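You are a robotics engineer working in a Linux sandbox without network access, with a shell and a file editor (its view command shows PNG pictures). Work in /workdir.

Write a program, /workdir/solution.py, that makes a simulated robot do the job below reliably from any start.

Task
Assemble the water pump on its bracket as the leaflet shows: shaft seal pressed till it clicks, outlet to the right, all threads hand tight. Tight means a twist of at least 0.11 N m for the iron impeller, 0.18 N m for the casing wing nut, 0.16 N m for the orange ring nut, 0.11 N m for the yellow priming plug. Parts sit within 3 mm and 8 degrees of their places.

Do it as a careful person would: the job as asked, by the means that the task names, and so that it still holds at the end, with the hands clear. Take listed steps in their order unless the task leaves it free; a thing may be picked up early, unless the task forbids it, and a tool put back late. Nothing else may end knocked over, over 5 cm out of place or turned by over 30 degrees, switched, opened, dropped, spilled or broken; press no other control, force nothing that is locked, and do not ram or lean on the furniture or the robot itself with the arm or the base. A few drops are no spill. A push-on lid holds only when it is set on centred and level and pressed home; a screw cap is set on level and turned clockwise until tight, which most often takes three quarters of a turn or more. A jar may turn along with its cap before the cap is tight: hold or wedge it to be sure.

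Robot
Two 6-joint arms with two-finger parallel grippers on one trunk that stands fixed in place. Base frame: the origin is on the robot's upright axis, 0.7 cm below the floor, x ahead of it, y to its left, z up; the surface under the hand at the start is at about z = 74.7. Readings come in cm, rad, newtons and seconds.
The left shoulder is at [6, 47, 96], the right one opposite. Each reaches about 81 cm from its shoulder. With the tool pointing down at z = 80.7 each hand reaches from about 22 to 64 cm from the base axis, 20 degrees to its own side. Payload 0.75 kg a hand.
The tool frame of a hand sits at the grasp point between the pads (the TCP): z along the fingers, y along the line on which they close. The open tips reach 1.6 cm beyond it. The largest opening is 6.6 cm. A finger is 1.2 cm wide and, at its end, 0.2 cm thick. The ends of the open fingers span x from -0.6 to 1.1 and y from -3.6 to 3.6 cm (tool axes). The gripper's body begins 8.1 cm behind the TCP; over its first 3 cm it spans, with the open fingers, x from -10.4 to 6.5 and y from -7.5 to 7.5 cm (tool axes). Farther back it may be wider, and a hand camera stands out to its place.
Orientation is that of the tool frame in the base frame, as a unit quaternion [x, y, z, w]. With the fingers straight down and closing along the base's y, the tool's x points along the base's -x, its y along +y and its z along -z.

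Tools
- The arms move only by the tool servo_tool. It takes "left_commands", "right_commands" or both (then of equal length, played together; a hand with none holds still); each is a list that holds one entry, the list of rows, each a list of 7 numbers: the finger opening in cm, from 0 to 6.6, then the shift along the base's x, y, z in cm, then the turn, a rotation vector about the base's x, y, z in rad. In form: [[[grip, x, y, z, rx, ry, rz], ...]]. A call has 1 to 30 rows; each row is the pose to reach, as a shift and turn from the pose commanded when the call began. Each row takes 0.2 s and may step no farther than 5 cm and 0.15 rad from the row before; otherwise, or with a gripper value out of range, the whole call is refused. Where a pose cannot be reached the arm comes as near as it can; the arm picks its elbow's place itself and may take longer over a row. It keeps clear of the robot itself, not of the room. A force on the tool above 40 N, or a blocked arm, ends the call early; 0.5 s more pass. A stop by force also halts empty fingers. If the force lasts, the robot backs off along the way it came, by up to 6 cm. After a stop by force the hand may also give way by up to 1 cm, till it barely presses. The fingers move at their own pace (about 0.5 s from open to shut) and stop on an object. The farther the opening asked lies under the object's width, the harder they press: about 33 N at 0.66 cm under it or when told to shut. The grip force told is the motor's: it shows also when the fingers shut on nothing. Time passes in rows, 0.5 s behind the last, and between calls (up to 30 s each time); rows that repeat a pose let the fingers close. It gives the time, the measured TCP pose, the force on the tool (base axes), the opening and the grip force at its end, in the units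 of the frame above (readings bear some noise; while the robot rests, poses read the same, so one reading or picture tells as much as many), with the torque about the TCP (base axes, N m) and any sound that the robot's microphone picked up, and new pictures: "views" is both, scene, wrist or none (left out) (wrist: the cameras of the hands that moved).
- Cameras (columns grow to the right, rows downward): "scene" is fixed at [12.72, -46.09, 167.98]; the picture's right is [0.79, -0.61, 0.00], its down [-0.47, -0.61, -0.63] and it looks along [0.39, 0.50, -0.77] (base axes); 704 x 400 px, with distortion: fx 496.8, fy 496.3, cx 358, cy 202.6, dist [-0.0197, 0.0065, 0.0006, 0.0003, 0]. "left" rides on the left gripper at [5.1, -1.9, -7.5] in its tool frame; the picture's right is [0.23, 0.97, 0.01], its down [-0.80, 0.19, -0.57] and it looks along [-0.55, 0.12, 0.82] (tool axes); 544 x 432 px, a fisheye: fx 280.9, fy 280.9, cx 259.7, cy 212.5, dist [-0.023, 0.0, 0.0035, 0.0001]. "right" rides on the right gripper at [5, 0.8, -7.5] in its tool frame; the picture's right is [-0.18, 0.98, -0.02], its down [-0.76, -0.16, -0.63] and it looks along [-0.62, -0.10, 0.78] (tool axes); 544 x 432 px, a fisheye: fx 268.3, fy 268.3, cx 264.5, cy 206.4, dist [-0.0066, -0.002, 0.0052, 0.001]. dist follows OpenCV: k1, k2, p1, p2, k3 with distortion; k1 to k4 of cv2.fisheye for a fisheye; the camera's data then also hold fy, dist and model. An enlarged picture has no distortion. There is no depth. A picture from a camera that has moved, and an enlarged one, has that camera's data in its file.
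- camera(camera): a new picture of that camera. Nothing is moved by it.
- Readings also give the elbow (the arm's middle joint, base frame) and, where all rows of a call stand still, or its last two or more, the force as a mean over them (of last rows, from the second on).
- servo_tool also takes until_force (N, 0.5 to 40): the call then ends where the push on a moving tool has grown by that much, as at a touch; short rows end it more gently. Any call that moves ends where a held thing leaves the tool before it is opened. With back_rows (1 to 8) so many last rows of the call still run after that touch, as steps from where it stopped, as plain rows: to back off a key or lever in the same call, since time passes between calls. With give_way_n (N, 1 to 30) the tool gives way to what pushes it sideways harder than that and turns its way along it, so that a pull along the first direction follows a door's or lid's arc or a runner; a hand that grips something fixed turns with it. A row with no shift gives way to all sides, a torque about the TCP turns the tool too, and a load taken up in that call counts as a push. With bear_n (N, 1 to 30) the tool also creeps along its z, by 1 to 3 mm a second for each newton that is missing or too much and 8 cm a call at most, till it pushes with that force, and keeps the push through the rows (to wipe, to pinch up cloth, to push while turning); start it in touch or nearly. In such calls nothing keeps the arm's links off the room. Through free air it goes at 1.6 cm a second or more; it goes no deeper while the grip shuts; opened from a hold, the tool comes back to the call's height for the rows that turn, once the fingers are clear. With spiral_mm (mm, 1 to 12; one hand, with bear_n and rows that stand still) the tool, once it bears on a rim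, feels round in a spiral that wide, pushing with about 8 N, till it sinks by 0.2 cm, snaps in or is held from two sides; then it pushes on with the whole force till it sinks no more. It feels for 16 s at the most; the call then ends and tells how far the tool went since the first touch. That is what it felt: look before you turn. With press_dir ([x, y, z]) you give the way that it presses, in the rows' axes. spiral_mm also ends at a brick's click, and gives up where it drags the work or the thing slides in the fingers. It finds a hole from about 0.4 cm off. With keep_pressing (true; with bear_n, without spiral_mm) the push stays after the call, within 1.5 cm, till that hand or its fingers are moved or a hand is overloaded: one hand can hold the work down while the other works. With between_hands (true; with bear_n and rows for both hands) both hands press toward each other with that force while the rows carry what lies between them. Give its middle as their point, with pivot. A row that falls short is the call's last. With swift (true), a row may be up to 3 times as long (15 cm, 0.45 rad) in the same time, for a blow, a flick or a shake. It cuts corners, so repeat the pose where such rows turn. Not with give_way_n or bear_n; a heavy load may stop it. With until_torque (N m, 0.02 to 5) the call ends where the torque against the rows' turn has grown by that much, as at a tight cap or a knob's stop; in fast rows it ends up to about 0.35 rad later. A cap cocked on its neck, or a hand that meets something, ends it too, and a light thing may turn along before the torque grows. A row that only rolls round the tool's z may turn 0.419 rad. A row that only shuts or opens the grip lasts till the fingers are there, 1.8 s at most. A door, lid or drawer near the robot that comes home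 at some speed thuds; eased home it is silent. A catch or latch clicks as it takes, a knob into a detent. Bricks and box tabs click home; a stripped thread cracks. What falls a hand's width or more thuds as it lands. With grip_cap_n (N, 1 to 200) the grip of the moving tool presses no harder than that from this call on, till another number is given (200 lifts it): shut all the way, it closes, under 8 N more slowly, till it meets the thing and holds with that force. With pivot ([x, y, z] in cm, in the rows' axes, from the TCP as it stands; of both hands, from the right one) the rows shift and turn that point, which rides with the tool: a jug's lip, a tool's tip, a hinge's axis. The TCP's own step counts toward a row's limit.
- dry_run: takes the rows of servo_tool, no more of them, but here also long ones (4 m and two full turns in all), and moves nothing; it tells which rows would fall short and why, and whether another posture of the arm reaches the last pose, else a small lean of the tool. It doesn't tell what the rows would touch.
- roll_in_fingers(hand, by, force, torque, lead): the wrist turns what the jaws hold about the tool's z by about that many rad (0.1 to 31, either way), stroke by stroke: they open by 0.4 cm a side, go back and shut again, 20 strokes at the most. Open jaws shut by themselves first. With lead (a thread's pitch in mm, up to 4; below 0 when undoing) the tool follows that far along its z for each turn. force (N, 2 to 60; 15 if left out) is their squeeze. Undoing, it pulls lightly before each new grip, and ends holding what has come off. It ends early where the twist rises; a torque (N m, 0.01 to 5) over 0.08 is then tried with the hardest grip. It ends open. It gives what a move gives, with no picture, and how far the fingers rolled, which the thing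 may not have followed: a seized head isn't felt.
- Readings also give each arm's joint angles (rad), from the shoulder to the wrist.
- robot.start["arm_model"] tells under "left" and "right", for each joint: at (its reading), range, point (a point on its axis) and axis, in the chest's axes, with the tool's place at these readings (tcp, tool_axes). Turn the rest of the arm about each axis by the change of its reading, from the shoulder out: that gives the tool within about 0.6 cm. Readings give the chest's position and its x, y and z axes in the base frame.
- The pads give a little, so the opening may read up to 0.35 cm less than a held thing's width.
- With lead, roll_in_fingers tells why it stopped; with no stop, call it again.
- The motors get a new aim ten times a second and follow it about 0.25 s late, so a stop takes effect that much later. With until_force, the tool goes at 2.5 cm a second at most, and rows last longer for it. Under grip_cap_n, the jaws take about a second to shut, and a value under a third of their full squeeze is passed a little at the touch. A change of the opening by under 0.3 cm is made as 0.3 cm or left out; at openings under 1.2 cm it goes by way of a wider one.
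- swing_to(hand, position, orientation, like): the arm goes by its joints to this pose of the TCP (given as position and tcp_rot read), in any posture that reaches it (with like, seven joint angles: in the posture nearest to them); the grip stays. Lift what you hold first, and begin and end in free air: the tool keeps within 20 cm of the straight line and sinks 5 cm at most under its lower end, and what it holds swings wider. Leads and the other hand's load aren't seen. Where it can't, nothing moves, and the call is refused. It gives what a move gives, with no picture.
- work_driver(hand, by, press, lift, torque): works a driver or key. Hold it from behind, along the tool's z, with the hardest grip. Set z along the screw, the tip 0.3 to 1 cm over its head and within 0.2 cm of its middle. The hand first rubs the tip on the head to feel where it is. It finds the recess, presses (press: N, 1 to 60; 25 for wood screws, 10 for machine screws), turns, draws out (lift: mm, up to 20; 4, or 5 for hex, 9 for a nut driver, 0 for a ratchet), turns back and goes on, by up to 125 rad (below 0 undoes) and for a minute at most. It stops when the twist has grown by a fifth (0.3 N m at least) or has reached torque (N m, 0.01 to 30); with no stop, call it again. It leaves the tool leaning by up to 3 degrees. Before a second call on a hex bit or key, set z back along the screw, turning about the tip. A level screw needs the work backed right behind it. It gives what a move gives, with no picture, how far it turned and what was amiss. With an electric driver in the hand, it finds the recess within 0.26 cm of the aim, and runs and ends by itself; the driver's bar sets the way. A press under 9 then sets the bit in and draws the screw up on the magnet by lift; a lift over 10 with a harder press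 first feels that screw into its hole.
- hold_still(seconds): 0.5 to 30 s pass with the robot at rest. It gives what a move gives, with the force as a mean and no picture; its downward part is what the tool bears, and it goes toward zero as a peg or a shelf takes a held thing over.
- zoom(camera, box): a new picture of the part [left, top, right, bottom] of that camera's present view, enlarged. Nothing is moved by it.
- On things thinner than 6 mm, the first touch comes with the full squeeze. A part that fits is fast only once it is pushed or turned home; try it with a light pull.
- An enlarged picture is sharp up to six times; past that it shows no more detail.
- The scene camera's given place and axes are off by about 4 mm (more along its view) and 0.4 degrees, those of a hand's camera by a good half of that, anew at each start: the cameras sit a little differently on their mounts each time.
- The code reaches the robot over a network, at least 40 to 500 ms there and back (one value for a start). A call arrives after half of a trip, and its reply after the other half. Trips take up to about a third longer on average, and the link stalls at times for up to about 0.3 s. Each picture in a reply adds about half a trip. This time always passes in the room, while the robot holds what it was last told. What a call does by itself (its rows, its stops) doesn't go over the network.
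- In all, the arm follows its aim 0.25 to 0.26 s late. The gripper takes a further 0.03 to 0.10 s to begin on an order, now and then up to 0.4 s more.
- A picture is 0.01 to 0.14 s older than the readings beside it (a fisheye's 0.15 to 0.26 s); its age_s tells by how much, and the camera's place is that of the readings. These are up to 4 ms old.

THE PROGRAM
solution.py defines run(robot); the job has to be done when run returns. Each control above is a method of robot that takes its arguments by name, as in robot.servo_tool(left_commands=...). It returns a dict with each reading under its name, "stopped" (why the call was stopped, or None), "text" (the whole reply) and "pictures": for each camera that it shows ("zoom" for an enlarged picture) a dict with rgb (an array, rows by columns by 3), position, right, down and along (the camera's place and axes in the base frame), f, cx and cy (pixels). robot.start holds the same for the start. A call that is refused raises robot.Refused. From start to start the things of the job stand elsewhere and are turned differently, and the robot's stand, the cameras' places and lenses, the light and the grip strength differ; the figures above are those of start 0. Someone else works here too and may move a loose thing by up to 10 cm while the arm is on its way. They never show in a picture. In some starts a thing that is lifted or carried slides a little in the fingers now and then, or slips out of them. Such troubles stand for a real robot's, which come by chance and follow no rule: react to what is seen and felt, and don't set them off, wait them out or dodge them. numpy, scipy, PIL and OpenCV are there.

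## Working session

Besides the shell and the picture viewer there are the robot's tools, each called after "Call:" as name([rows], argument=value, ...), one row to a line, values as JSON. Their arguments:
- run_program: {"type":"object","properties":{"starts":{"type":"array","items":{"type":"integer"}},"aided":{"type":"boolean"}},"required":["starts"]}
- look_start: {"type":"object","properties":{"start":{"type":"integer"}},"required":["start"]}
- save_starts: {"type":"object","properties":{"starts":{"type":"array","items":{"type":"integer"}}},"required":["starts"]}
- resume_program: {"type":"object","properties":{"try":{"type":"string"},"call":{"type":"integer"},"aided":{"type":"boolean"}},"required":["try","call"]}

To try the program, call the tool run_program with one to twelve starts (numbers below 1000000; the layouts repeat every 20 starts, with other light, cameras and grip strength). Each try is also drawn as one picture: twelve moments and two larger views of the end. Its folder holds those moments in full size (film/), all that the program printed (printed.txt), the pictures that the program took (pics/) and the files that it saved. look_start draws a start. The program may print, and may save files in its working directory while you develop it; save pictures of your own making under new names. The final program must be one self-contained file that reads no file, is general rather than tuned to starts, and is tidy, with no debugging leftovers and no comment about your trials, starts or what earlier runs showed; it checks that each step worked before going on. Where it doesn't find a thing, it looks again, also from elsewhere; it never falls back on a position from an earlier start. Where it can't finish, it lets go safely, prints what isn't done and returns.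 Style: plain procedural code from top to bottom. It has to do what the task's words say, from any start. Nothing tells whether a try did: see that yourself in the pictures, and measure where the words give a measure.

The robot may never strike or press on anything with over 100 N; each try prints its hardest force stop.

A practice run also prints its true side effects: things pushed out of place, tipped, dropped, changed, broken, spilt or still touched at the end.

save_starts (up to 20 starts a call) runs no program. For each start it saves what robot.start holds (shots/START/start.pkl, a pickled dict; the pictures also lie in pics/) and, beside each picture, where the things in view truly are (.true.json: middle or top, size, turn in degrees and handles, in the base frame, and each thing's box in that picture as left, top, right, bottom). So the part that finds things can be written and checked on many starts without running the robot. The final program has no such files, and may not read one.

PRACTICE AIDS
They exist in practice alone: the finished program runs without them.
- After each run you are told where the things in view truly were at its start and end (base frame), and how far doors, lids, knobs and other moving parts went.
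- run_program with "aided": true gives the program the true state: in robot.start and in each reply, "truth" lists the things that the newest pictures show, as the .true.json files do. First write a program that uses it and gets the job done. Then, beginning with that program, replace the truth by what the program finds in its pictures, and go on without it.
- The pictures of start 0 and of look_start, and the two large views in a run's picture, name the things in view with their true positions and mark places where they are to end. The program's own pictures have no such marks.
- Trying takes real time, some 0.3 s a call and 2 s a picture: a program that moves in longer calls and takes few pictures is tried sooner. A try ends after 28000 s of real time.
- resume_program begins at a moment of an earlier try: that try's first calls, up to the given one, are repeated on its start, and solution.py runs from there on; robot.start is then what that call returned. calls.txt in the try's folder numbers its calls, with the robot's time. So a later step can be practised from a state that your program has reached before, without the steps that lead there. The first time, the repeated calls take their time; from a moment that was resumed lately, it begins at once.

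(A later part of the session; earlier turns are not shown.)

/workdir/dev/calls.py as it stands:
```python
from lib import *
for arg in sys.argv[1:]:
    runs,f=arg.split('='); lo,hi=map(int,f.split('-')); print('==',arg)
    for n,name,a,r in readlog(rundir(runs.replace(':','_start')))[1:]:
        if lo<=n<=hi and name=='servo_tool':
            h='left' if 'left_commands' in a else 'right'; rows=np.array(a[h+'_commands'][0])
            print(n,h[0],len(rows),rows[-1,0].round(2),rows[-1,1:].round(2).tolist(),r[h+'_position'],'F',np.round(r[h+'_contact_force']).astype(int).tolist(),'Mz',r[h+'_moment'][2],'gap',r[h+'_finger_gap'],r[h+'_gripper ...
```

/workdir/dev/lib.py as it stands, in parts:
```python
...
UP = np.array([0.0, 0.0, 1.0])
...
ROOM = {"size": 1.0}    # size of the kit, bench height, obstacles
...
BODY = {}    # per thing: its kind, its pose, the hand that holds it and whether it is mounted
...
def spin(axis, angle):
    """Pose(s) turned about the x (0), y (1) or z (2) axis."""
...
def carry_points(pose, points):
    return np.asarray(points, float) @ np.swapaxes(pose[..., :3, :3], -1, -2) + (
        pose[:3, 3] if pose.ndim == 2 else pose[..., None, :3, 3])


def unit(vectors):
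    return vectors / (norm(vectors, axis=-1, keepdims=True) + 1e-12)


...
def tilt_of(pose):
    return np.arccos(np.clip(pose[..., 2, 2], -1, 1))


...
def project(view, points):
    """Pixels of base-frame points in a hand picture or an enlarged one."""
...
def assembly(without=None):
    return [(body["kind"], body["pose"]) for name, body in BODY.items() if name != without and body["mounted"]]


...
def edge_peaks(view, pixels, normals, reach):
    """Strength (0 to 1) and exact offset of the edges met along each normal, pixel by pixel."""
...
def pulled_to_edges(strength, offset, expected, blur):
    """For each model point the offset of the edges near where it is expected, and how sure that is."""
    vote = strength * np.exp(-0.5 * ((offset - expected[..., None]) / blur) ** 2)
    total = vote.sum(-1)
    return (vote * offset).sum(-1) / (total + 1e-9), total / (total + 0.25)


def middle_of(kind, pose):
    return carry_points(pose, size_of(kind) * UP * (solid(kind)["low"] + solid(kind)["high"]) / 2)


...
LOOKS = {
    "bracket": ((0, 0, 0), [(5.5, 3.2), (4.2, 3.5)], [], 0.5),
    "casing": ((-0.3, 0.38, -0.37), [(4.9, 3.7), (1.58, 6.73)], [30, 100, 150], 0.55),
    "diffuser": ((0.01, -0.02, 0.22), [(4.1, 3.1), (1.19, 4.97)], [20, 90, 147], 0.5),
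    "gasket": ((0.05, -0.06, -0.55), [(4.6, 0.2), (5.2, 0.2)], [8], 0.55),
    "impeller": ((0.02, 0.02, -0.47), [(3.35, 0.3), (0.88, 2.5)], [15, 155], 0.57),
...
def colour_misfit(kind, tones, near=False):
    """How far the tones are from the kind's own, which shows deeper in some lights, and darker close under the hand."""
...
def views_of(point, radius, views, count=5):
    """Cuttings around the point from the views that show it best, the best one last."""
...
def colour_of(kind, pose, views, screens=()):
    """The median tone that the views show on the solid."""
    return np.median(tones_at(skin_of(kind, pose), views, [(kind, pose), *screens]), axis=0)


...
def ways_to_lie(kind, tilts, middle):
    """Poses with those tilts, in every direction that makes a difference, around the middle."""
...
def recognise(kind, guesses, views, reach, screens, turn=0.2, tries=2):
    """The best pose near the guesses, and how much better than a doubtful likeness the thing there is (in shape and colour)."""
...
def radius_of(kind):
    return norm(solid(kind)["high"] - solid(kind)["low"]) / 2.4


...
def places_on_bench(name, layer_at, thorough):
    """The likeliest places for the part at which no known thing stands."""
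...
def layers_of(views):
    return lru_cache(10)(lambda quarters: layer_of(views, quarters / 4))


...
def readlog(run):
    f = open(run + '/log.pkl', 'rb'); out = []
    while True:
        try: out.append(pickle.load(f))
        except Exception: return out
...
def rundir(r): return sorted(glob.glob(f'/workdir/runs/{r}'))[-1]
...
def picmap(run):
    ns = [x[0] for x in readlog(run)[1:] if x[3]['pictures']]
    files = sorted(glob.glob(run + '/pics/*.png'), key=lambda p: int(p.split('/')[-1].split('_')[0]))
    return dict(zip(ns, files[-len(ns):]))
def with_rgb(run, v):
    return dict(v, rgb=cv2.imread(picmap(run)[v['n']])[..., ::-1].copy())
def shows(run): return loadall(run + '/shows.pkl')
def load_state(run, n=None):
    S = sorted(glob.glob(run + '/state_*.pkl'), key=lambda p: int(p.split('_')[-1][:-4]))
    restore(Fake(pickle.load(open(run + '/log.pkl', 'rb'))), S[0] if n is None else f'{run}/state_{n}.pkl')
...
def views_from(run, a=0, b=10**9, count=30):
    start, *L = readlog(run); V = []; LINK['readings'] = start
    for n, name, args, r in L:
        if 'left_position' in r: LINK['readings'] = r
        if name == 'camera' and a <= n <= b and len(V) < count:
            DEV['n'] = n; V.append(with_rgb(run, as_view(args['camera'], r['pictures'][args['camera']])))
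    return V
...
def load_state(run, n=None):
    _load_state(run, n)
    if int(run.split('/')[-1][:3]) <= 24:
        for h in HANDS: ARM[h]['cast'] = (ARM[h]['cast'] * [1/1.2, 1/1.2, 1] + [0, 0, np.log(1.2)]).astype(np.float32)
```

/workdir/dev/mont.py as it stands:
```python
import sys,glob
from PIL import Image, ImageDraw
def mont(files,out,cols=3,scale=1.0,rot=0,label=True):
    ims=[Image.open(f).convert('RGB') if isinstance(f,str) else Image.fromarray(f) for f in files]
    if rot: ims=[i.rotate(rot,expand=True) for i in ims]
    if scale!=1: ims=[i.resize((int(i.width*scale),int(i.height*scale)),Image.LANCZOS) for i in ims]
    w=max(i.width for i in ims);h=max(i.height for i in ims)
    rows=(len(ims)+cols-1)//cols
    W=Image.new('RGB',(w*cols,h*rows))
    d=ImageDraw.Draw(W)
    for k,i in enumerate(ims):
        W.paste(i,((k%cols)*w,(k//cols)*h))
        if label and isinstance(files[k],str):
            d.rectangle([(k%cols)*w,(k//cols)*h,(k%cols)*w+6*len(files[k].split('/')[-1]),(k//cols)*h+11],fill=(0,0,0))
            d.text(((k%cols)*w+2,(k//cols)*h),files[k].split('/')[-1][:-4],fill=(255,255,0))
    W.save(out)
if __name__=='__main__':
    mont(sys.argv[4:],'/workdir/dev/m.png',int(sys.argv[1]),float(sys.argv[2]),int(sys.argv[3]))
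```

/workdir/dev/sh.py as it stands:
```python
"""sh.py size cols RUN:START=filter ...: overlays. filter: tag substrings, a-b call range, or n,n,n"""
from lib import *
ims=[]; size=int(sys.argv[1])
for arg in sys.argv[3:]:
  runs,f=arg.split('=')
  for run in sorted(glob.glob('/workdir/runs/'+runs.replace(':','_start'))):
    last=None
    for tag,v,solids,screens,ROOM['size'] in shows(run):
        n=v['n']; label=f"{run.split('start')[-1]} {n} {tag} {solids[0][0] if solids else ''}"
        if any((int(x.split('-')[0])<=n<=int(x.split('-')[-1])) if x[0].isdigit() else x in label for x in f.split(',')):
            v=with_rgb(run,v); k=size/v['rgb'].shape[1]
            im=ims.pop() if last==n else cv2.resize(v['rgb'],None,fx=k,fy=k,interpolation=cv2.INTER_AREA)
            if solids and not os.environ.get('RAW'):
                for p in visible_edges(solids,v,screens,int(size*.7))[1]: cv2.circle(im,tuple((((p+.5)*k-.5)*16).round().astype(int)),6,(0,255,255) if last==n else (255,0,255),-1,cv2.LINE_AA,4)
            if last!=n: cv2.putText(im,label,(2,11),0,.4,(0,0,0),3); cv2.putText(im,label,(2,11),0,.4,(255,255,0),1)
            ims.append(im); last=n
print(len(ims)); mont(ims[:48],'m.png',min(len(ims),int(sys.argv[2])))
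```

```bash
cd /workdir/dev; cat src/25_fit.py; grep -h 'inspect seal\|inspect neck\|inspect washer' ../runs/0{35,36,40}_start*/out.txt | awk '{print $4, $NF}' | sort | awk '{a[$1]=a[$1]" "$2} END{for(k in a) print k, a[k]}'
```

```text
# ---------------------------------------------------------------- fitting solids to pictures

def edges_of(solids, eye):
    points, spans = [], []
    for kind, pose in solids:
        size = size_of(kind)
        for piece in SHAPES[kind][:1 if kind == "finger" else None]:
            middle, span = piece_edges(piece, carry_points(inv(pose), eye) / size)
            points.append(carry_points(pose, size * middle))
            spans.append(size * span @ pose[:3, :3].T)
    return np.vstack(points), np.vstack(spans)


def in_picture(view, points):
    pixels = project(view, points)
    inside = np.all((pixels > 4) & (pixels < np.subtract(view["rgb"].shape[1::-1], 5)), axis=-1)
    return inside & (unit(points - view["pose"][:3, 3]) @ view["pose"][:3, 2] > 0.55)


def hands_in(view):
    return [piece for tool, gap in view["grippers"].values() for piece in gripper_solids(tool, gap)]


def visible_edges(solids, view, screens=(), count=600):
    """Evenly spread points on the edges that the view shows, their pixels and their normals there."""
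    eye = view["pose"][:3, 3]
    points, spans = edges_of(solids, eye)
    pixels = project(view, points)
    spans = project(view, points + spans / 2) - project(view, points - spans / 2)
    length = np.cumsum(norm(spans, axis=1) * in_picture(view, points))
    chosen = np.flatnonzero(np.diff(length // max(2.0, length[-1] / count), prepend=0))
    chosen = chosen[in_sight(points[chosen], eye, [*solids, *screens, *hands_in(view)])]
    return points[chosen], pixels[chosen], unit(spans[chosen, ::-1] * [1, -1]), chosen


def softened(view):
    """The picture on a scale on which dark and light things have about equal contrast."""
    if "soft" not in view:
        blur = 0.6 if view.get("model") == "fisheye" else 0.9
        view["soft"] = cv2.GaussianBlur(np.log(view["rgb"].astype(np.float32) + 40), (0, 0), blur)
    return view["soft"]


def edge_peaks(view, pixels, normals, reach):
    """Strength (0 to 1) and exact offset of the edges met along each normal, pixel by pixel."""
    steps = np.arange(-reach - 2, reach + 3)
    line = pixels[:, None] + steps[:, None] * normals[:, None]
    rows = [cv2.remap(softened(view), (line + side * normals[:, None, ::-1] * [1, -1]).astype(np.float32), None,
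                      cv2.INTER_LINEAR, borderMode=cv2.BORDER_REPLICATE) for side in (-1.5, 0, 1.5)]
    mean = sum(rows) / 3
    across = norm(mean[:, 2:] - mean[:, :-2], axis=2) / 2
    along = norm(rows[2] - rows[0], axis=2)[:, 2:-2] / 3
    before, here, after = across[:, :-2], across[:, 1:-1], across[:, 2:]
    clean = np.maximum(here - 1.5 * along - 0.004, 0) * ((here > before) & (here >= after))
    return clean / (clean + 0.02), steps[2:-2] + np.clip((after - before) / (4 * here - 2 * before - 2 * after + 1e-9), -0.5, 0.5)


def pixel_slopes(view, points):
    return (project(view, points + 0.01 * np.eye(3)[:, None]) - project(view, points)) / 0.01


def edge_slopes(view, points, normals, centre):
    """Pixels along the normals for a turn about the centre, a shift, and a growth."""
    by_shift = np.sum(pixel_slopes(view, points) * normals, 2).T
    return np.c_[np.cross(points - centre, by_shift), by_shift, np.sum((points - centre) * by_shift, 1)]


def pulled_to_edges(strength, offset, expected, blur):
    """For each model point the offset of the edges near where it is expected, and how sure that is."""
    vote = strength * np.exp(-0.5 * ((offset - expected[..., None]) / blur) ** 2)
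    total = vote.sum(-1)
    return (vote * offset).sum(-1) / (total + 1e-9), total / (total + 0.25)


def middle_of(kind, pose):
    return carry_points(pose, size_of(kind) * UP * (solid(kind)["low"] + solid(kind)["high"]) / 2)


def fit(solids, views, spread, screens=(), blurs=(4, 2, 1.2), growth=1e-6, wobble=0.0015):
    """Move the solids as one until their edges lie on those of the pictures.

    spread is how far they may turn about and shift along x, y and z; wobble is each picture's own error.
    Returns the move, the share of the edges that were found, and by how much the solids seem larger.
    """
    centre = middle_of(*solids[0])
    spread = np.r_[spread, growth, np.repeat([wobble * view["f"] * (len(views) > 1) for view in views], 2)] + 1e-6
    state = np.zeros(len(spread))
    move, support = np.eye(4), 0.0
    for blur in blurs:
        found = []
        for number, view in enumerate(views):
            points, pixels, normals, _ = visible_edges([(kind, move @ pose) for kind, pose in solids], view, screens)
            if len(points) > 10:
                slopes = np.zeros((len(points), len(state)))
                slopes[:, :7] = edge_slopes(view, points, normals, centre + state[3:6])
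                slopes[:, 7 + 2 * number:9 + 2 * number] = normals
                pixels += normals * (slopes[:, 6:] @ state[6:])[:, None]
                found.append((slopes, *edge_peaks(view, pixels, normals, int(3 * blur + 3))))
        if not found:
            return move, 0.0, 0.0
        slopes, strength, offset = map(np.vstack, zip(*found))
        change = np.zeros(len(state))
        for _ in range(10):
            target, sure = pulled_to_edges(strength, offset, slopes @ change, blur)
            weighted = slopes.T * sure / (4 * blur ** 2)
            change = np.linalg.solve(weighted @ slopes + np.diag(spread ** -2), weighted @ target - state / spread ** 2)
        state += change
        move, support = frame(state[:3], centre + state[3:6]) @ frame(shift=-centre), sure.mean()
    return move, support, state[6]


def edge_energy(view, shrink):
    """For each of eight directions, how much more of an edge each pixel is than its surroundings."""
    maps = view.setdefault("energy", {})
    if shrink not in maps:
        small = cv2.resize(softened(view), None, fx=1 / shrink, fy=1 / shrink, interpolation=cv2.INTER_AREA)
        dx, dy = cv2.Scharr(small, -1, 1, 0) / 32, cv2.Scharr(small, -1, 0, 1) / 32
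        slopes = [norm(dx * np.cos(angle) + dy * np.sin(angle), axis=2) for angle in np.arange(8, dtype=np.float32) * np.pi / 8]
        clean = np.maximum(slopes - np.roll(slopes, 4, 0) - 0.006, 0)
        maps[shrink] = np.array([np.pad(cv2.GaussianBlur(edge, (0, 0), 0.7) - cv2.GaussianBlur(edge, (0, 0), 5), 1)
                                 for edge in clean / (clean + 0.06)], np.float16)
    return maps[shrink]


def best_shift(solids, views, reach, screens=()):
    """The shift within reach (along x, y and z) at which the solids' edges meet the most edges, and its score."""
    centre = middle_of(*solids[0])
    step = max(0.08, (np.prod(np.add(reach, 0.05)) / 1000) ** (1 / 3))
    axes = [np.linspace(-far, far, 2 * round(far / step) + 1) * (far > step / 2) for far in reach]
    shifts = np.column_stack(combinations(*axes)).astype(np.float32)
    scores, count = np.zeros(len(shifts)), 20
    for view in views:
        points, pixels, normals, _ = visible_edges(solids, view, screens, 300)
        shrink = 2 ** int(np.clip(np.log2(1.4 * step * view["f"] / norm(centre - view["pose"][:3, 3])), 0, 3))
        energy = edge_energy(view, shrink)
        slopes = np.array([*pixel_slopes(view, points), pixels + 0.5 + shrink], np.float32) / shrink
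        columns, rows = (np.clip(np.insert(shifts, 3, 1, 1) @ slopes[..., axis], 0, energy.shape[2 - axis] - 1).astype(np.int16)
                         for axis in (0, 1))
        direction = np.round(np.arctan2(normals[:, 1], normals[:, 0]) * 8 / np.pi).astype(int) % 8
        scores += energy[direction, rows, columns].sum(1, np.float32)
        count += len(pixels)
    scores *= 1 - 0.05 * np.sum((shifts / np.add(reach, 0.05)) ** 2, 1)
    return shifts[scores.argmax()], scores.max() / count


def locate(kind, guesses, views, reach, turn=0.05, screens=(), tries=2):
    """The best pose of a solid near any of the guessed ones, and the share of its edges that the views show there."""
    rough = [(*best_shift([(kind, guess)], views[-3:], reach, screens), guess) for guess in np.reshape(guesses, (-1, 4, 4))]
    results = []
    for shift, _, guess in sorted(rough, key=itemgetter(1))[-tries:]:
        move, support, _ = fit([(kind, shifted(guess, shift))], views, np.r_[np.ones(3) * turn, np.minimum(reach, 0.5)], screens)
        results.append((move @ shifted(guess, shift), support))
    return max(results, key=itemgetter(1))
washer  -0.00 -0.00 0.00 0.00 0.00 0.01 0.01 0.02 0.02 0.02 0.02 0.02 0.02 0.02 0.03 0.03 0.03 0.03 0.03 0.04 0.04 0.04 0.04 0.04 0.04 0.05 0.05 0.08 0.09 0.09 0.09 0.10 0.10 0.10 0.10 0.10 0.10 0.10 0.11 0.11 0.11 0.11 0.11 0.11 0.11 0.12 0.12 0.12 0.12 0.12 0.12 0.12 0.12 0.12 0.13 0.13 0.13 0.13 0.13 0.13 0.13 0.13 0.14 0.14
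seal  -0.02 -0.02 -0.03 -0.03 -0.03 -0.04 -0.05 -0.05 -0.05 -0.06 -0.09 -0.09 -0.09 -0.10 -0.10 -0.11 -0.27 -0.27 -0.28 -0.28 -0.28 -0.29 -0.29 -0.29 -0.31 -0.32 0.04 0.04 0.04 0.05 0.06 0.07 0.07 0.07 0.08 0.08 0.08 0.08 0.08 0.08 0.08 0.08 0.08 0.08 0.09 0.09 0.09 0.09 0.09 0.10 0.10 0.10 0.10 0.11 0.11 0.11 0.11 0.12 0.12
neck  -0.00 -0.00 -0.01 -0.01 -0.01 -0.02 -0.02 -0.02 -0.04 -0.04 -0.17 -0.45 -0.51 -0.57 -0.59 -0.59 -0.60 -0.60 -0.61 -0.62 -0.74 0.00 0.00 0.01 0.01 0.02 0.02 0.02 0.02 0.02 0.02 0.03 0.03 0.03 0.03 0.03 0.03 0.03 0.03 0.04 0.04 0.04 0.04 0.04 0.05 0.05 0.05 0.05 0.05 0.06 0.06 0.08
```

```bash
cd /workdir/dev; diff -r src src_040 && echo same; cat offline.py; cat t_seal.py; grep -h 'inspect seal' ../runs/0{2,3}*_start*/out.txt | awk '{print $NF}' | sort -n | uniq -c | tr '\n' ';'
```

```text
same

import glob, json
sys.path.insert(0, '/workdir/dev')
from mont import mont
def unpack(v): return dict(v, rgb=cv2.imdecode(v['jpg'], 1))
def readlog(run):
    f = open(run + '/log.pkl', 'rb'); out = []
    while True:
        try: out.append(pickle.load(f))
        except Exception: return out
class Fake:
    def __init__(s, start): s.start = start
def truth_of(k):
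    d = {}
    for c in ('scene', 'left', 'right'):
        for t in json.load(open(f'/workdir/shots/{k%20}/pics/000_{c}.true.json'))['things']: d[(t['name'], tuple(t['centre']))] = t
    return list(d.values())
def load_survey(k, n='010'):
    run=f'/workdir/runs/{n}_start{k}'; L=readlog(run); begin(Fake(L[0])); V=[unpack(v) for v in pickle.load(open(run+'/views.pkl','rb'))][:24]
    A,X,P,z=pickle.load(open(run+'/cal.pkl','rb')); [ARM[h].update(A[h]) for h in HANDS]; ROOM.update(bench=z,size=1.0,spots=X); BODY.clear()
    for v,(p,g,c) in zip(V,P): v.update(pose=p,grippers=g,clear=c)
    return V
STARTS=[0,101,102,103,106,108,111,113,115,116,118,119]
def plot(series, size=(480,360), title=''):
    im=np.full((size[1],size[0],3),255,np.uint8); P=np.vstack([np.c_[x,y] for x,y in series]); lo,hi=P.min(0),P.max(0)+1e-9
    for n,(x,y) in enumerate(series):
        p=((np.c_[x,y]-lo)/(hi-lo)*[size[0]-20,-(size[1]-40)]+[10,size[1]-15]).astype(np.int32); c=[(0,0,200),(200,0,0),(0,150,0),(0,0,0)][n%4]
        cv2.polylines(im,[p],False,c,1,cv2.LINE_AA)
        for q in p: cv2.circle(im,tuple(map(int,q)),2,c,-1)
    cv2.putText(im,f'{title} x {lo[0]:.2f}..{hi[0]:.2f} y {lo[1]:.2f}..{hi[1]:.2f}',(5,14),0,.45,(0,0,0),1,cv2.LINE_AA); return im
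def rundir(r): return sorted(glob.glob(f'/workdir/runs/{r}'))[-1]
def loadall(p):
    f = open(p, 'rb'); out = []
    while True:
        try: out.append(pickle.load(f))
        except Exception: return out
@cache
def picmap(run):
    ns = [x[0] for x in readlog(run)[1:] if x[3]['pictures']]
    files = sorted(glob.glob(run + '/pics/*.png'), key=lambda p: int(p.split('/')[-1].split('_')[0]))
    return dict(zip(ns, files[-len(ns):]))
def with_rgb(run, v):
    return dict(v, rgb=cv2.imread(picmap(run)[v['n']])[..., ::-1].copy())
def shows(run): return loadall(run + '/shows.pkl')
def load_state(run, n=None):
    S = sorted(glob.glob(run + '/state_*.pkl'), key=lambda p: int(p.split('_')[-1][:-4]))
    restore(Fake(pickle.load(open(run + '/log.pkl', 'rb'))), S[0] if n is None else f'{run}/state_{n}.pkl')
def tune(kind, make, x0, items, steps=(0.08, 0.04, 0.02), spread=(.02, .02, .02, .1, .1, .02)):
    """items: (view, pose, screens, size). coordinate search on the shape's numbers"""
    def score(x):
        SHAPES[kind] = make(*x); solid.cache_clear(); s = []
        for v, p, scr, ROOM['size'] in items: s.append(fit([(kind, p)], [dict(v, grippers={})], spread, scr, (4, 2, 1.5))[1])
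        return np.mean(s)
    for v, *_ in items: softened(v)
    x = np.array(x0, float); best = score(x); print('from', best)
    for st in steps:
        for _ in range(2):
            for i in range(len(x)):
                for sg in (1, -1):
                    y = x.copy(); y[i] += sg * st; s = score(y)
                    if s > best: x, best = y, s; break
    print(kind, x.round(3).tolist(), best); return x
def fake_layout(k, plug_dir=0.0):
    begin(Fake(pickle.load(open(f'/workdir/shots/{k}/start.pkl', 'rb')))); BODY.clear(); T = truth_of(k); n = 0
    ROOM.update(size=1.0, bench=np.percentile([t['foot_top_z'][0] for t in T if 'foot_top_z' in t], 25), obstacles=KDTree(np.zeros((1, 3))))
    for t in T:
        kind = KINDS.get(t['name']); yaw = np.radians(t.get('yaw', 0) + 90)
        if 'spanner' in t['name']: ROOM['obstacles'] = KDTree(np.array(t['centre']) + np.column_stack(combinations([-1.5, 0, 1.5], [-1.5, 0, 1.5], np.arange(-4, 4.6))))
        if not kind: continue
        R = spin(2, plug_dir) @ spin(1, QUARTER) if kind == 'plug' else spin(2, yaw)
        pose = frame(shift=t['centre']) @ R @ frame(shift=-(solid(kind)['low'] + solid(kind)['high']) / 2)
        n += kind == 'wing nut'
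        BODY[kind + f' {n}' * (kind == 'wing nut')] = dict(kind=kind, pose=pose, hand=None, mounted=False)
        if kind == 'gasket':
            BODY['bracket'] = dict(kind='bracket', hand=None, mounted=True, pose=frame(UP * yaw, [*t['centre'][:2], ROOM['bench'] + 3.25]) @ frame(shift=[-9.2, 19.6, 0]))
def views_from(run, a=0, b=10**9, count=30):
    start, *L = readlog(run); V = []; LINK['readings'] = start
    for n, name, args, r in L:
        if 'left_position' in r: LINK['readings'] = r
        if name == 'camera' and a <= n <= b and len(V) < count:
            DEV['n'] = n; V.append(with_rgb(run, as_view(args['camera'], r['pictures'][args['camera']])))
    return V
def truth_at(run, n=0):
    start, *L = readlog(run)
    return start['truth'] if n == 0 and start.get('truth') else truth_of(int(run.split('start')[-1]))
_load_state = load_state
def load_state(run, n=None):
    _load_state(run, n)
    if int(run.split('/')[-1][:3]) <= 24:
        for h in HANDS: ARM[h]['cast'] = (ARM[h]['cast'] * [1/1.2, 1/1.2, 1] + [0, 0, np.log(1.2)]).astype(np.float32)
from lib import *
import re
for run in sorted(sum((glob.glob(f'/workdir/runs/{r}_start*') for r in sys.argv[1:]),[])):
    L=[re.match(r'\[(\d+) c\d+\] (.*)',l) for l in open(run+'/out.txt')]; L=[(int(m[1]),m[2]) for m in L if m]
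    on=False; out=[]
    for n,t in L:
        if t.startswith('STATE'): on='seal mount' in t
        if not on: continue
        if t.startswith('plan'): out.append('| lean '+re.search(r'array\(\[\s*(\d+)',t)[1])
        if t.startswith('at grip'): out.append('z'+t.split(']')[0].split()[-1])
        if t.startswith('gap'): out.append('g'+'/'.join(t.split()[1:3]))
        if t.startswith('watch') and 'off' in t: last=t.split('off')[1].strip(' []').split()[-1]
        if t.startswith('press'): out.append(('h'+last+' ' if last else '')+t.split()[1]+('!' if 'snap' in t else '')); last=''
    print(run.split('/')[-1],*out)
      1 -0.6380661;      1 -0.58;      3 -0.56;      1 -0.55;      1 -0.51;      1 -0.47;      4 -0.44;      1 -0.43;      3 -0.42;      6 -0.41;      5 -0.40;      2 -0.39;      7 -0.38;      2 -0.37;      5 -0.36;      3 -0.35;      4 -0.34;      6 -0.33;      8 -0.32;      5 -0.31;      3 -0.30;      1 -0.28;      1 -0.20;      1 -0.18;      1 -0.09;      1 -0.06;      1 -0.05;      1 -0.04;      2 0.00;      1 0.01;      1 0.02;      4 0.04;      6 0.05;      7 0.06;     18 0.07;     24 0.08;     23 0.09;     18 0.10;      8 0.11;      6 0.12;      1 0.13;      1 0.14;
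```

```bash
cd /workdir/dev; grep 'inspect seal' ../runs/0{2,3}*_start*/out.txt | awk '$NF>-0.1 && $NF<0.035' | cut -c1-140
cat > t_sl.py <<'E'
from lib import *
run=rundir('040_start330'); load_state(run,193)
V=views_from(run,0,147,40); print(len(V))
BODY.pop('seal')
for n in ('plug','shim','wing nut 1','wing nut 2','wing nut 3'): BODY.pop(n)
layer_at=layers_of(V)
P=places_on_bench('seal',layer_at,False)
for i,p in enumerate(P[:70]):
    c=views_of(p,radius_of('seal')+1.5,V)
    if not c: continue
    pose,l=recognise('seal',ways_to_lie('seal',[0],p),c,[1.2,1.2,.7],assembly())
    if l>-0.12 or norm(p[:2]-[75.1,-38])<2: print(i,p,pose[:3,3],round(l,3),len(c))
E
./b e14; python3 t_sl.py
```

```text
../runs/024_start18/out.txt:[180 c60] inspect seal [ 38.71 -37.     0.2 ] tilt 24.23 0.00
../runs/026_start201/out.txt:[228 c84] inspect seal [29.   -6.04  0.08] tilt 0.89 0.02
../runs/027_start238/out.txt:[181 c69] inspect seal [ 39.11 -37.35   0.16] tilt 14.10 -0.09
../runs/027_start238/out.txt:[187 c70] inspect seal [ 69.19 -27.22   3.69] tilt 37.28 -0.04
../runs/028_start258/out.txt:[181 c70] inspect seal [ 38.99 -37.24   0.22] tilt 14.85 0.00
../runs/029_start264/out.txt:[283 c85] inspect seal [51.24 -5.34  4.03] tilt 4.76 0.01
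../runs/035_start298/out.txt:[180 c51] inspect seal [ 39.23 -37.25   0.21] tilt 20.34 -0.05
../runs/039_start437/out.txt:[179 c50] inspect seal [ 73.89 -22.71   3.63] tilt 45.61 -0.06
40
0 [ 74.85 -38.4   74.  ] [ 74.89 -38.45  73.05] -0.014 5
1 [ 35.25 -53.25  75.75] [ 35.49 -53.18  74.85] 0.0 5
4 [ 47.1  -22.35  74.  ] [ 47.14 -22.43  74.37] -0.105 5
```

```bash
cd /workdir/dev; grep -h 'inspect seal\|sight seal' ../runs/039_start437/out.txt ../runs/027_start238/out.txt ../runs/035_start298/out.txt ../runs/028_start258/out.txt ../runs/036_start3{18,38}/out.txt 2>/dev/null | cut -c1-120; python3 sh.py 360 5 '035:298=180-180' '027:238=181-187' '039:437=179-183' '028:258=181-181' | tail -1
```

```text
[179 c50] inspect seal [ 73.89 -22.71   3.63] tilt 45.61 -0.06
[181 c69] inspect seal [ 39.11 -37.35   0.16] tilt 14.10 -0.09
[184 c70] inspect seal [ 35.03 -45.32   1.41] tilt 16.09 -0.18
[187 c70] inspect seal [ 69.19 -27.22   3.69] tilt 37.28 -0.04
[180 c51] inspect seal [ 39.23 -37.25   0.21] tilt 20.34 -0.05
[205 c68] sight seal [-0.12  0.31  0.03 -1.29  0.41  1.35] -0.08
[211 c68] sight seal [-2.72 -3.4  -1.51  0.03 -0.43  1.09] -0.16
[216 c68] inspect seal [ 39.05 -36.95   0.3 ] tilt 25.81 0.04
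[218 c69] sight seal [ 3.39  4.25  2.57 -0.67 -1.89  0.96] 0.01
[227 c69] sight seal [-0.1   0.02 -0.    0.1  -0.17  0.92] 0.01
[181 c70] inspect seal [ 38.99 -37.24   0.22] tilt 14.85 0.00
[198 c80] sight seal [-1.02 -1.71 -0.52  0.75 -0.25  0.7 ] -0.07
[203 c80] sight seal [ 0.83 -3.18 -0.38  0.31  0.11  0.62] -0.09
7
```

View /workdir/dev/m.png

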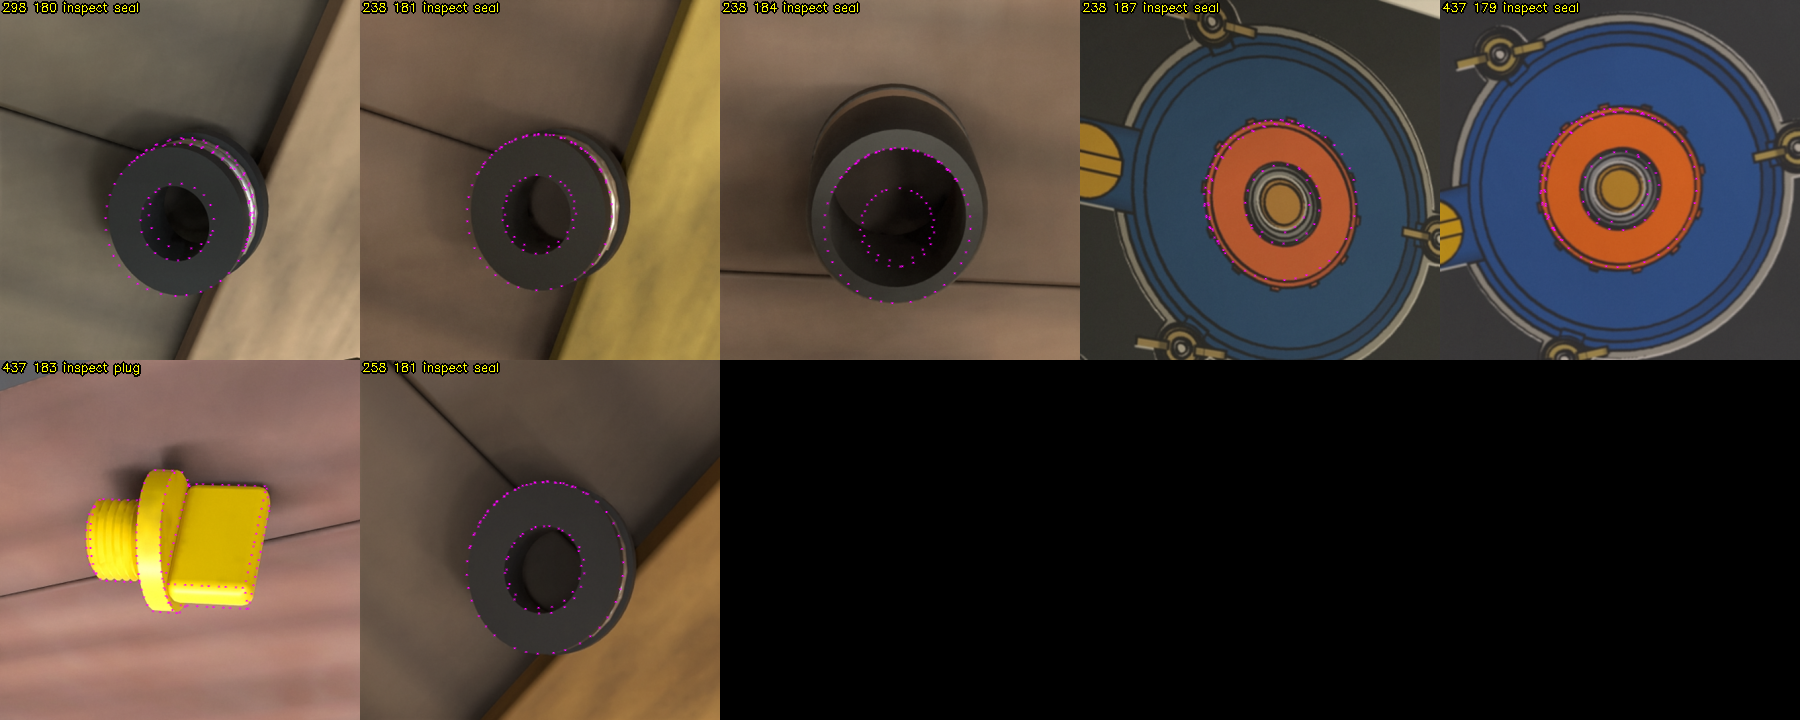

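```bash
cd /workdir/dev; cat > t_sl2.py <<'E'
from lib import *
def bore(kind,pose,view):
    r,z=np.multiply(LOOKS[kind][1][1],ROOM['size'])
    if tilt_of(pose)>2: z=0
    ring=lambda r: project(view,carry_points(pose,spin(2,np.arange(48)*np.pi/24)[:,:3,0]*r+z*UP))
    s,o=edge_peaks(view,ring(r),unit(ring(r+.01)-ring(r)),6)
    return pulled_to_edges(s,o,np.zeros(48),2)[1].mean()
for r in sys.argv[1:]:
  for run in sorted(glob.glob(f'/workdir/runs/{r}')):
    try: load_state(run); S=shows(run)
    except Exception as e: continue
    for tag,v,sol,scr,size in S:
        if tag!='inspect' or sol[0][0]!='seal': continue
        ROOM['size']=size
        try: v=with_rgb(run,v)
        except Exception: continue
        pose=sol[0][1]; middle=middle_of('seal',pose); out=[]
        for tilts in ([0],[25]):
            f,l=recognise('seal',[*ways_to_lie('seal',tilts,middle)],[v],[.7,.7,.25],scr)
            mis=colour_misfit('seal',colour_of('seal',f,[v],scr),True)
            out.append(f'| l {l:.2f} tilt {np.degrees(tilt_of(f)):.0f} mis {mis:.0f} bore {bore("seal",f,v):.2f}')
        print(run.split('/')[-1],v['n'],pose[:3,3]-UP*ROOM['bench'],*out)
E
python3 t_sl2.py '040_start*' '039_start437' '027_start238' '035_start298' '028_start258' '029_start264' '036_start*'
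```

```text
040_start321 178 [ 37.66 -24.77   0.01] | l 0.10 tilt 1 mis 0 bore 0.73 | l -0.13 tilt 25 mis 1 bore 0.20
040_start321 227 [28.95 -7.55 -0.  ] | l 0.07 tilt 1 mis 0 bore 0.78 | l -0.12 tilt 33 mis 1 bore 0.43
040_start323 176 [ 48.38 -51.69   0.04] | l 0.10 tilt 1 mis 0 bore 0.78 | l -0.04 tilt 31 mis 0 bore 0.45
040_start326 178 [ 63.99 -49.34   0.03] | l 0.08 tilt 1 mis 0 bore 0.77 | l -0.13 tilt 22 mis 1 bore 0.43
040_start328 178 [ 73.57 -24.91   0.06] | l 0.08 tilt 1 mis 1 bore 0.65 | l -0.24 tilt 27 mis 0 bore 0.29
040_start330 178 [ 35.41 -53.1    0.95] | l -0.04 tilt 7 mis 1 bore 0.24 | l -0.04 tilt 11 mis 1 bore 0.22
040_start330 200 [ 35.8  -53.42   1.02] | l -0.29 tilt 2 mis 2 bore 0.10 | l -0.19 tilt 26 mis 1 bore 0.17
040_start330 203 [ 35.8  -52.59   0.49] | l -0.18 tilt 16 mis 2 bore 0.16 | l -0.10 tilt 18 mis 1 bore 0.14
040_start330 224 [ 35.87 -53.23   0.99] | l -0.07 tilt 6 mis 1 bore 0.13 | l -0.06 tilt 10 mis 1 bore 0.12
040_start330 231 [ 35.76 -53.57   0.99] | l -0.28 tilt 1 mis 2 bore 0.15 | l -0.23 tilt 25 mis 2 bore 0.12
040_start330 234 [ 36.48 -52.01  -0.33] | l -0.33 tilt 8 mis 3 bore 0.17 | l -0.47 tilt 27 mis 4 bore 0.17
040_start330 255 [ 35.82 -53.29   0.96] | l -0.06 tilt 6 mis 1 bore 0.17 | l -0.05 tilt 9 mis 1 bore 0.16
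040_start330 269 [ 35.5  -52.97   1.03] | l -0.31 tilt 1 mis 3 bore 0.20 | l -0.26 tilt 26 mis 2 bore 0.19
040_start330 273 [ 34.94 -53.79   0.36] | l -0.28 tilt 8 mis 2 bore 0.16 | l -0.11 tilt 19 mis 1 bore 0.15
040_start330 294 [ 35.42 -53.27   0.93] | l -0.04 tilt 7 mis 1 bore 0.20 | l -0.03 tilt 10 mis 1 bore 0.21
040_start330 301 [ 35.86 -53.5    0.98] | l -0.29 tilt 1 mis 2 bore 0.12 | l -0.25 tilt 26 mis 3 bore 0.09
040_start330 304 [ 35.8  -52.53   0.4 ] | l -0.24 tilt 14 mis 1 bore 0.12 | l -0.10 tilt 18 mis 1 bore 0.14
040_start330 326 [ 35.34 -53.2    0.94] | l -0.03 tilt 8 mis 1 bore 0.27 | l -0.02 tilt 11 mis 1 bore 0.29
040_start330 333 [ 35.77 -53.41   1.09] | l -0.28 tilt 2 mis 2 bore 0.16 | l -0.18 tilt 26 mis 1 bore 0.12
040_start330 336 [ 35.83 -52.56   0.4 ] | l -0.23 tilt 14 mis 2 bore 0.15 | l -0.10 tilt 18 mis 1 bore 0.14
040_start330 357 [ 35.4  -53.2    0.96] | l -0.05 tilt 7 mis 1 bore 0.23 | l -0.03 tilt 11 mis 1 bore 0.24
040_start330 375 [ 35.77 -53.46   1.01] | l -0.29 tilt 2 mis 2 bore 0.12 | l -0.20 tilt 27 mis 2 bore 0.11
040_start330 378 [ 35.69 -52.47   0.4 ] | l -0.24 tilt 14 mis 2 bore 0.19 | l -0.11 tilt 18 mis 1 bore 0.15
040_start330 399 [ 35.43 -53.22   0.94] | l -0.03 tilt 6 mis 1 bore 0.22 | l -0.02 tilt 10 mis 1 bore 0.25
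040_start330 406 [ 35.81 -53.47   1.  ] | l -0.28 tilt 2 mis 2 bore 0.10 | l -0.23 tilt 26 mis 2 bore 0.09
040_start330 409 [ 35.66 -52.48   0.42] | l -0.25 tilt 14 mis 1 bore 0.15 | l -0.10 tilt 18 mis 1 bore 0.15
040_start330 430 [ 35.37 -53.18   0.91] | l -0.03 tilt 8 mis 1 bore 0.27 | l -0.02 tilt 11 mis 1 bore 0.28
040_start330 442 [ 35.88 -53.01   1.08] | l -0.30 tilt 7 mis 4 bore 0.18 | l -0.30 tilt 34 mis 2 bore 0.17
040_start330 445 [ 35.4  -52.9    1.53] | l -0.29 tilt 1 mis 3 bore 0.17 | l -0.27 tilt 25 mis 2 bore 0.26
040_start330 467 [ 35.38 -53.22   0.94] | l -0.04 tilt 7 mis 1 bore 0.23 | l -0.04 tilt 11 mis 1 bore 0.23
040_start331 178 [ 57.8  -21.59   0.98] | l 0.11 tilt 1 mis 0 bore 0.78 | l -0.04 tilt 20 mis 0 bore 0.49
040_start331 226 [32.03 -4.64  0.03] | l 0.08 tilt 1 mis 1 bore 0.78 | l -0.11 tilt 34 mis 1 bore 0.25
040_start333 178 [ 70.55 -44.46   0.08] | l 0.08 tilt 1 mis 0 bore 0.76 | l -0.20 tilt 21 mis 0 bore 0.24
040_start335 178 [ 55.81 -28.87   0.04] | l 0.10 tilt 1 mis 0 bore 0.77 | l -0.10 tilt 33 mis 0 bore 0.44
040_start339 176 [ 76.06 -40.26  -0.  ] | l 0.09 tilt 1 mis 0 bore 0.64 | l -0.25 tilt 20 mis 0 bore 0.19
040_start457 178 [ 71.66 -40.7   -0.  ] | l 0.08 tilt 1 mis 0 bore 0.74 | l -0.12 tilt 29 mis 0 bore 0.42
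039_start437 179 [ 73.89 -22.71   3.63] | l -0.42 tilt 10 mis 18 bore 0.03 | l -0.06 tilt 43 mis 16 bore 0.75
027_start238 181 [ 39.11 -37.35   0.16] | l -0.06 tilt 13 mis 0 bore 0.52 | l 0.07 tilt 28 mis 0 bore 0.76
027_start238 184 [ 35.03 -45.32   1.41] | l -0.32 tilt 12 mis 1 bore 0.18 | l -0.29 tilt 25 mis 1 bore 0.15
027_start238 187 [ 69.19 -27.22   3.69] | l -0.28 tilt 20 mis 13 bore 0.49 | l -0.08 tilt 38 mis 12 bore 0.64
035_start298 180 [ 39.23 -37.25   0.21] | l -0.11 tilt 16 mis 0 bore 0.49 | l -0.05 tilt 20 mis 0 bore 0.48
035_start298 216 [ 39.05 -36.95   0.3 ] | l -0.25 tilt 8 mis 1 bore 0.56 | l 0.10 tilt 31 mis 0 bore 0.77
028_start258 181 [ 38.99 -37.24   0.22] | l -0.09 tilt 12 mis 1 bore 0.60 | l 0.05 tilt 27 mis 1 bore 0.77
029_start264 178 [ 62.56 -41.21   0.07] | l 0.08 tilt 1 mis 0 bore 0.74 | l -0.13 tilt 23 mis 0 bore 0.42
029_start264 280 [50.76 -5.7   4.43] | l 0.11 tilt 1 mis 2 bore 0.49 | l -0.18 tilt 30 mis 2 bore 0.09
029_start264 283 [51.24 -5.34  4.03] | l 0.13 tilt 1 mis 2 bore 0.70 | l 0.14 tilt 9 mis 2 bore 0.68
036_start300 178 [ 62.7  -25.22   0.88] | l 0.11 tilt 0 mis 1 bore 0.78 | l 0.10 tilt 11 mis 1 bore 0.76
036_start302 176 [ 72.3  -38.64  -0.1 ] | l 0.09 tilt 1 mis 0 bore 0.79 | l 0.01 tilt 13 mis 0 bore 0.77
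036_start304 178 [ 62.6  -41.31   0.  ] | l 0.11 tilt 1 mis 0 bore 0.77 | l -0.06 tilt 20 mis 0 bore 0.51
036_start305 180 [ 68.59 -41.42   0.05] | l 0.08 tilt 1 mis 1 bore 0.73 | l -0.13 tilt 25 mis 0 bore 0.40
036_start307 178 [ 55.51 -36.92  -0.  ] | l 0.08 tilt 1 mis 1 bore 0.77 | l -0.11 tilt 28 mis 1 bore 0.38
036_start309 180 [ 68.8  -33.06  -0.01] | l 0.08 tilt 1 mis 0 bore 0.77 | l -0.09 tilt 28 mis 0 bore 0.47
036_start312 178 [ 74.35 -26.16  -0.01] | l 0.09 tilt 1 mis 0 bore 0.67 | l -0.27 tilt 31 mis 0 bore 0.38
036_start314 178 [ 54.27 -37.1    0.89] | l 0.08 tilt 1 mis 0 bore 0.75 | l 0.02 tilt 18 mis 0 bore 0.57
036_start316 178 [ 47.03 -30.12   0.91] | l 0.07 tilt 1 mis 0 bore 0.76 | l -0.00 tilt 19 mis 0 bore 0.54
036_start317 179 [ 71.62 -40.69   0.03] | l 0.08 tilt 1 mis 0 bore 0.72 | l -0.15 tilt 18 mis 0 bore 0.39
```

```bash
cd /workdir/dev; cat > t.py <<'E'
from lib import *
run=rundir('040_start323'); pm=picmap(run); L=readlog(run)
ns=[n for n in sorted(pm) if 616<=n<=660]
ims=[]
for n in ns[:12]:
    im=cv2.imread(pm[n]); im=cv2.resize(im,(480,int(480*im.shape[0]/im.shape[1]))); im=cv2.copyMakeBorder(im,0,max(0,480-im.shape[0]),0,0,0)[:480]
    cv2.putText(im,f'{n} {L[n][1]} {L[n][2].get("camera")}',(4,16),0,.6,(0,255,255),1); ims.append(im)
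while len(ims)%4: ims.append(ims[0]*0)
cv2.imwrite('m.png',np.vstack([np.hstack(ims[i:i+4]) for i in range(0,len(ims),4)]))
E
python3 t.py; python3 calls.py 040:323=620-634
```

```text
== 040:323=620-634
620 r 1 0.29 [0.13, -0.02, -0.13, -0.0, -0.0, -0.0] [52.72, -20.35, 84.97] F [-17, -10, 0] Mz 0.03 gap 0.32 3.8
622 r 1 0.29 [0.1, -0.21, -0.1, -0.0, 0.02, 0.0] [52.75, -20.45, 84.91] F [-16, -9, -1] Mz 0.02 gap 0.32 3.7
623 r 1 0.29 [0.02, -0.03, -0.07, 0.01, 0.03, 0.0] [52.81, -20.5, 84.85] F [-18, -10, 0] Mz 0.01 gap 0.32 3.8
624 r 1 0.29 [-0.01, -0.0, -0.04, 0.01, 0.02, 0.0] [52.77, -20.5, 84.86] F [-14, -7, 1] Mz -0.01 gap 0.32 3.3
625 r 1 0.29 [0.03, -0.0, -0.14, 0.0, 0.02, -0.0] [52.8, -20.45, 84.66] F [-18, -10, -1] Mz 0.02 gap 0.32 3.7
626 r 1 0.29 [0.02, -0.03, -0.15, -0.0, 0.02, -0.0] [52.85, -20.46, 84.5] F [-8, -4, 0] Mz 0.01 gap 0.32 3.5
628 r 2 1.07 [0.0, 0.0, 0.0, 0.0, 0.0, 0.0] [52.89, -20.43, 84.49] F [-19, -11, 0] Mz 0.02 gap 1.04 0.0
629 r 7 1.07 [0.21, 0.4, 4.81, 0.01, -0.03, 0.0] [52.99, -20.41, 87.46] F [3, 2, -6] Mz 0.0 gap 1.04 0.1
630 r 2 6.6 [0.0, 0.0, 0.0, 0.0, 0.0, 0.0] [53.06, -20.34, 87.64] F [1, 1, -6] Mz -0.02 gap 6.6 0.0
632 r 2 6.6 [0.0, 0.0, 0.0, 0.0, 0.0, 0.0] [53.06, -20.34, 87.64] F [1, 0, -6] Mz 0.01 gap 6.6 0.1
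633 r 6 6.6 [-0.38, -0.3, 4.17, 0.0, -0.01, -0.01] [52.85, -20.47, 91.67] F [10, 6, -4] Mz 0.02 gap 6.6 0.1
634 r 6 6.6 [-4.29, -1.55, -2.71, 0.18, -0.38, 0.05] [48.53, -22.07, 90.15] F [10, 7, -1] Mz 0.0 gap 6.6 0.1
```

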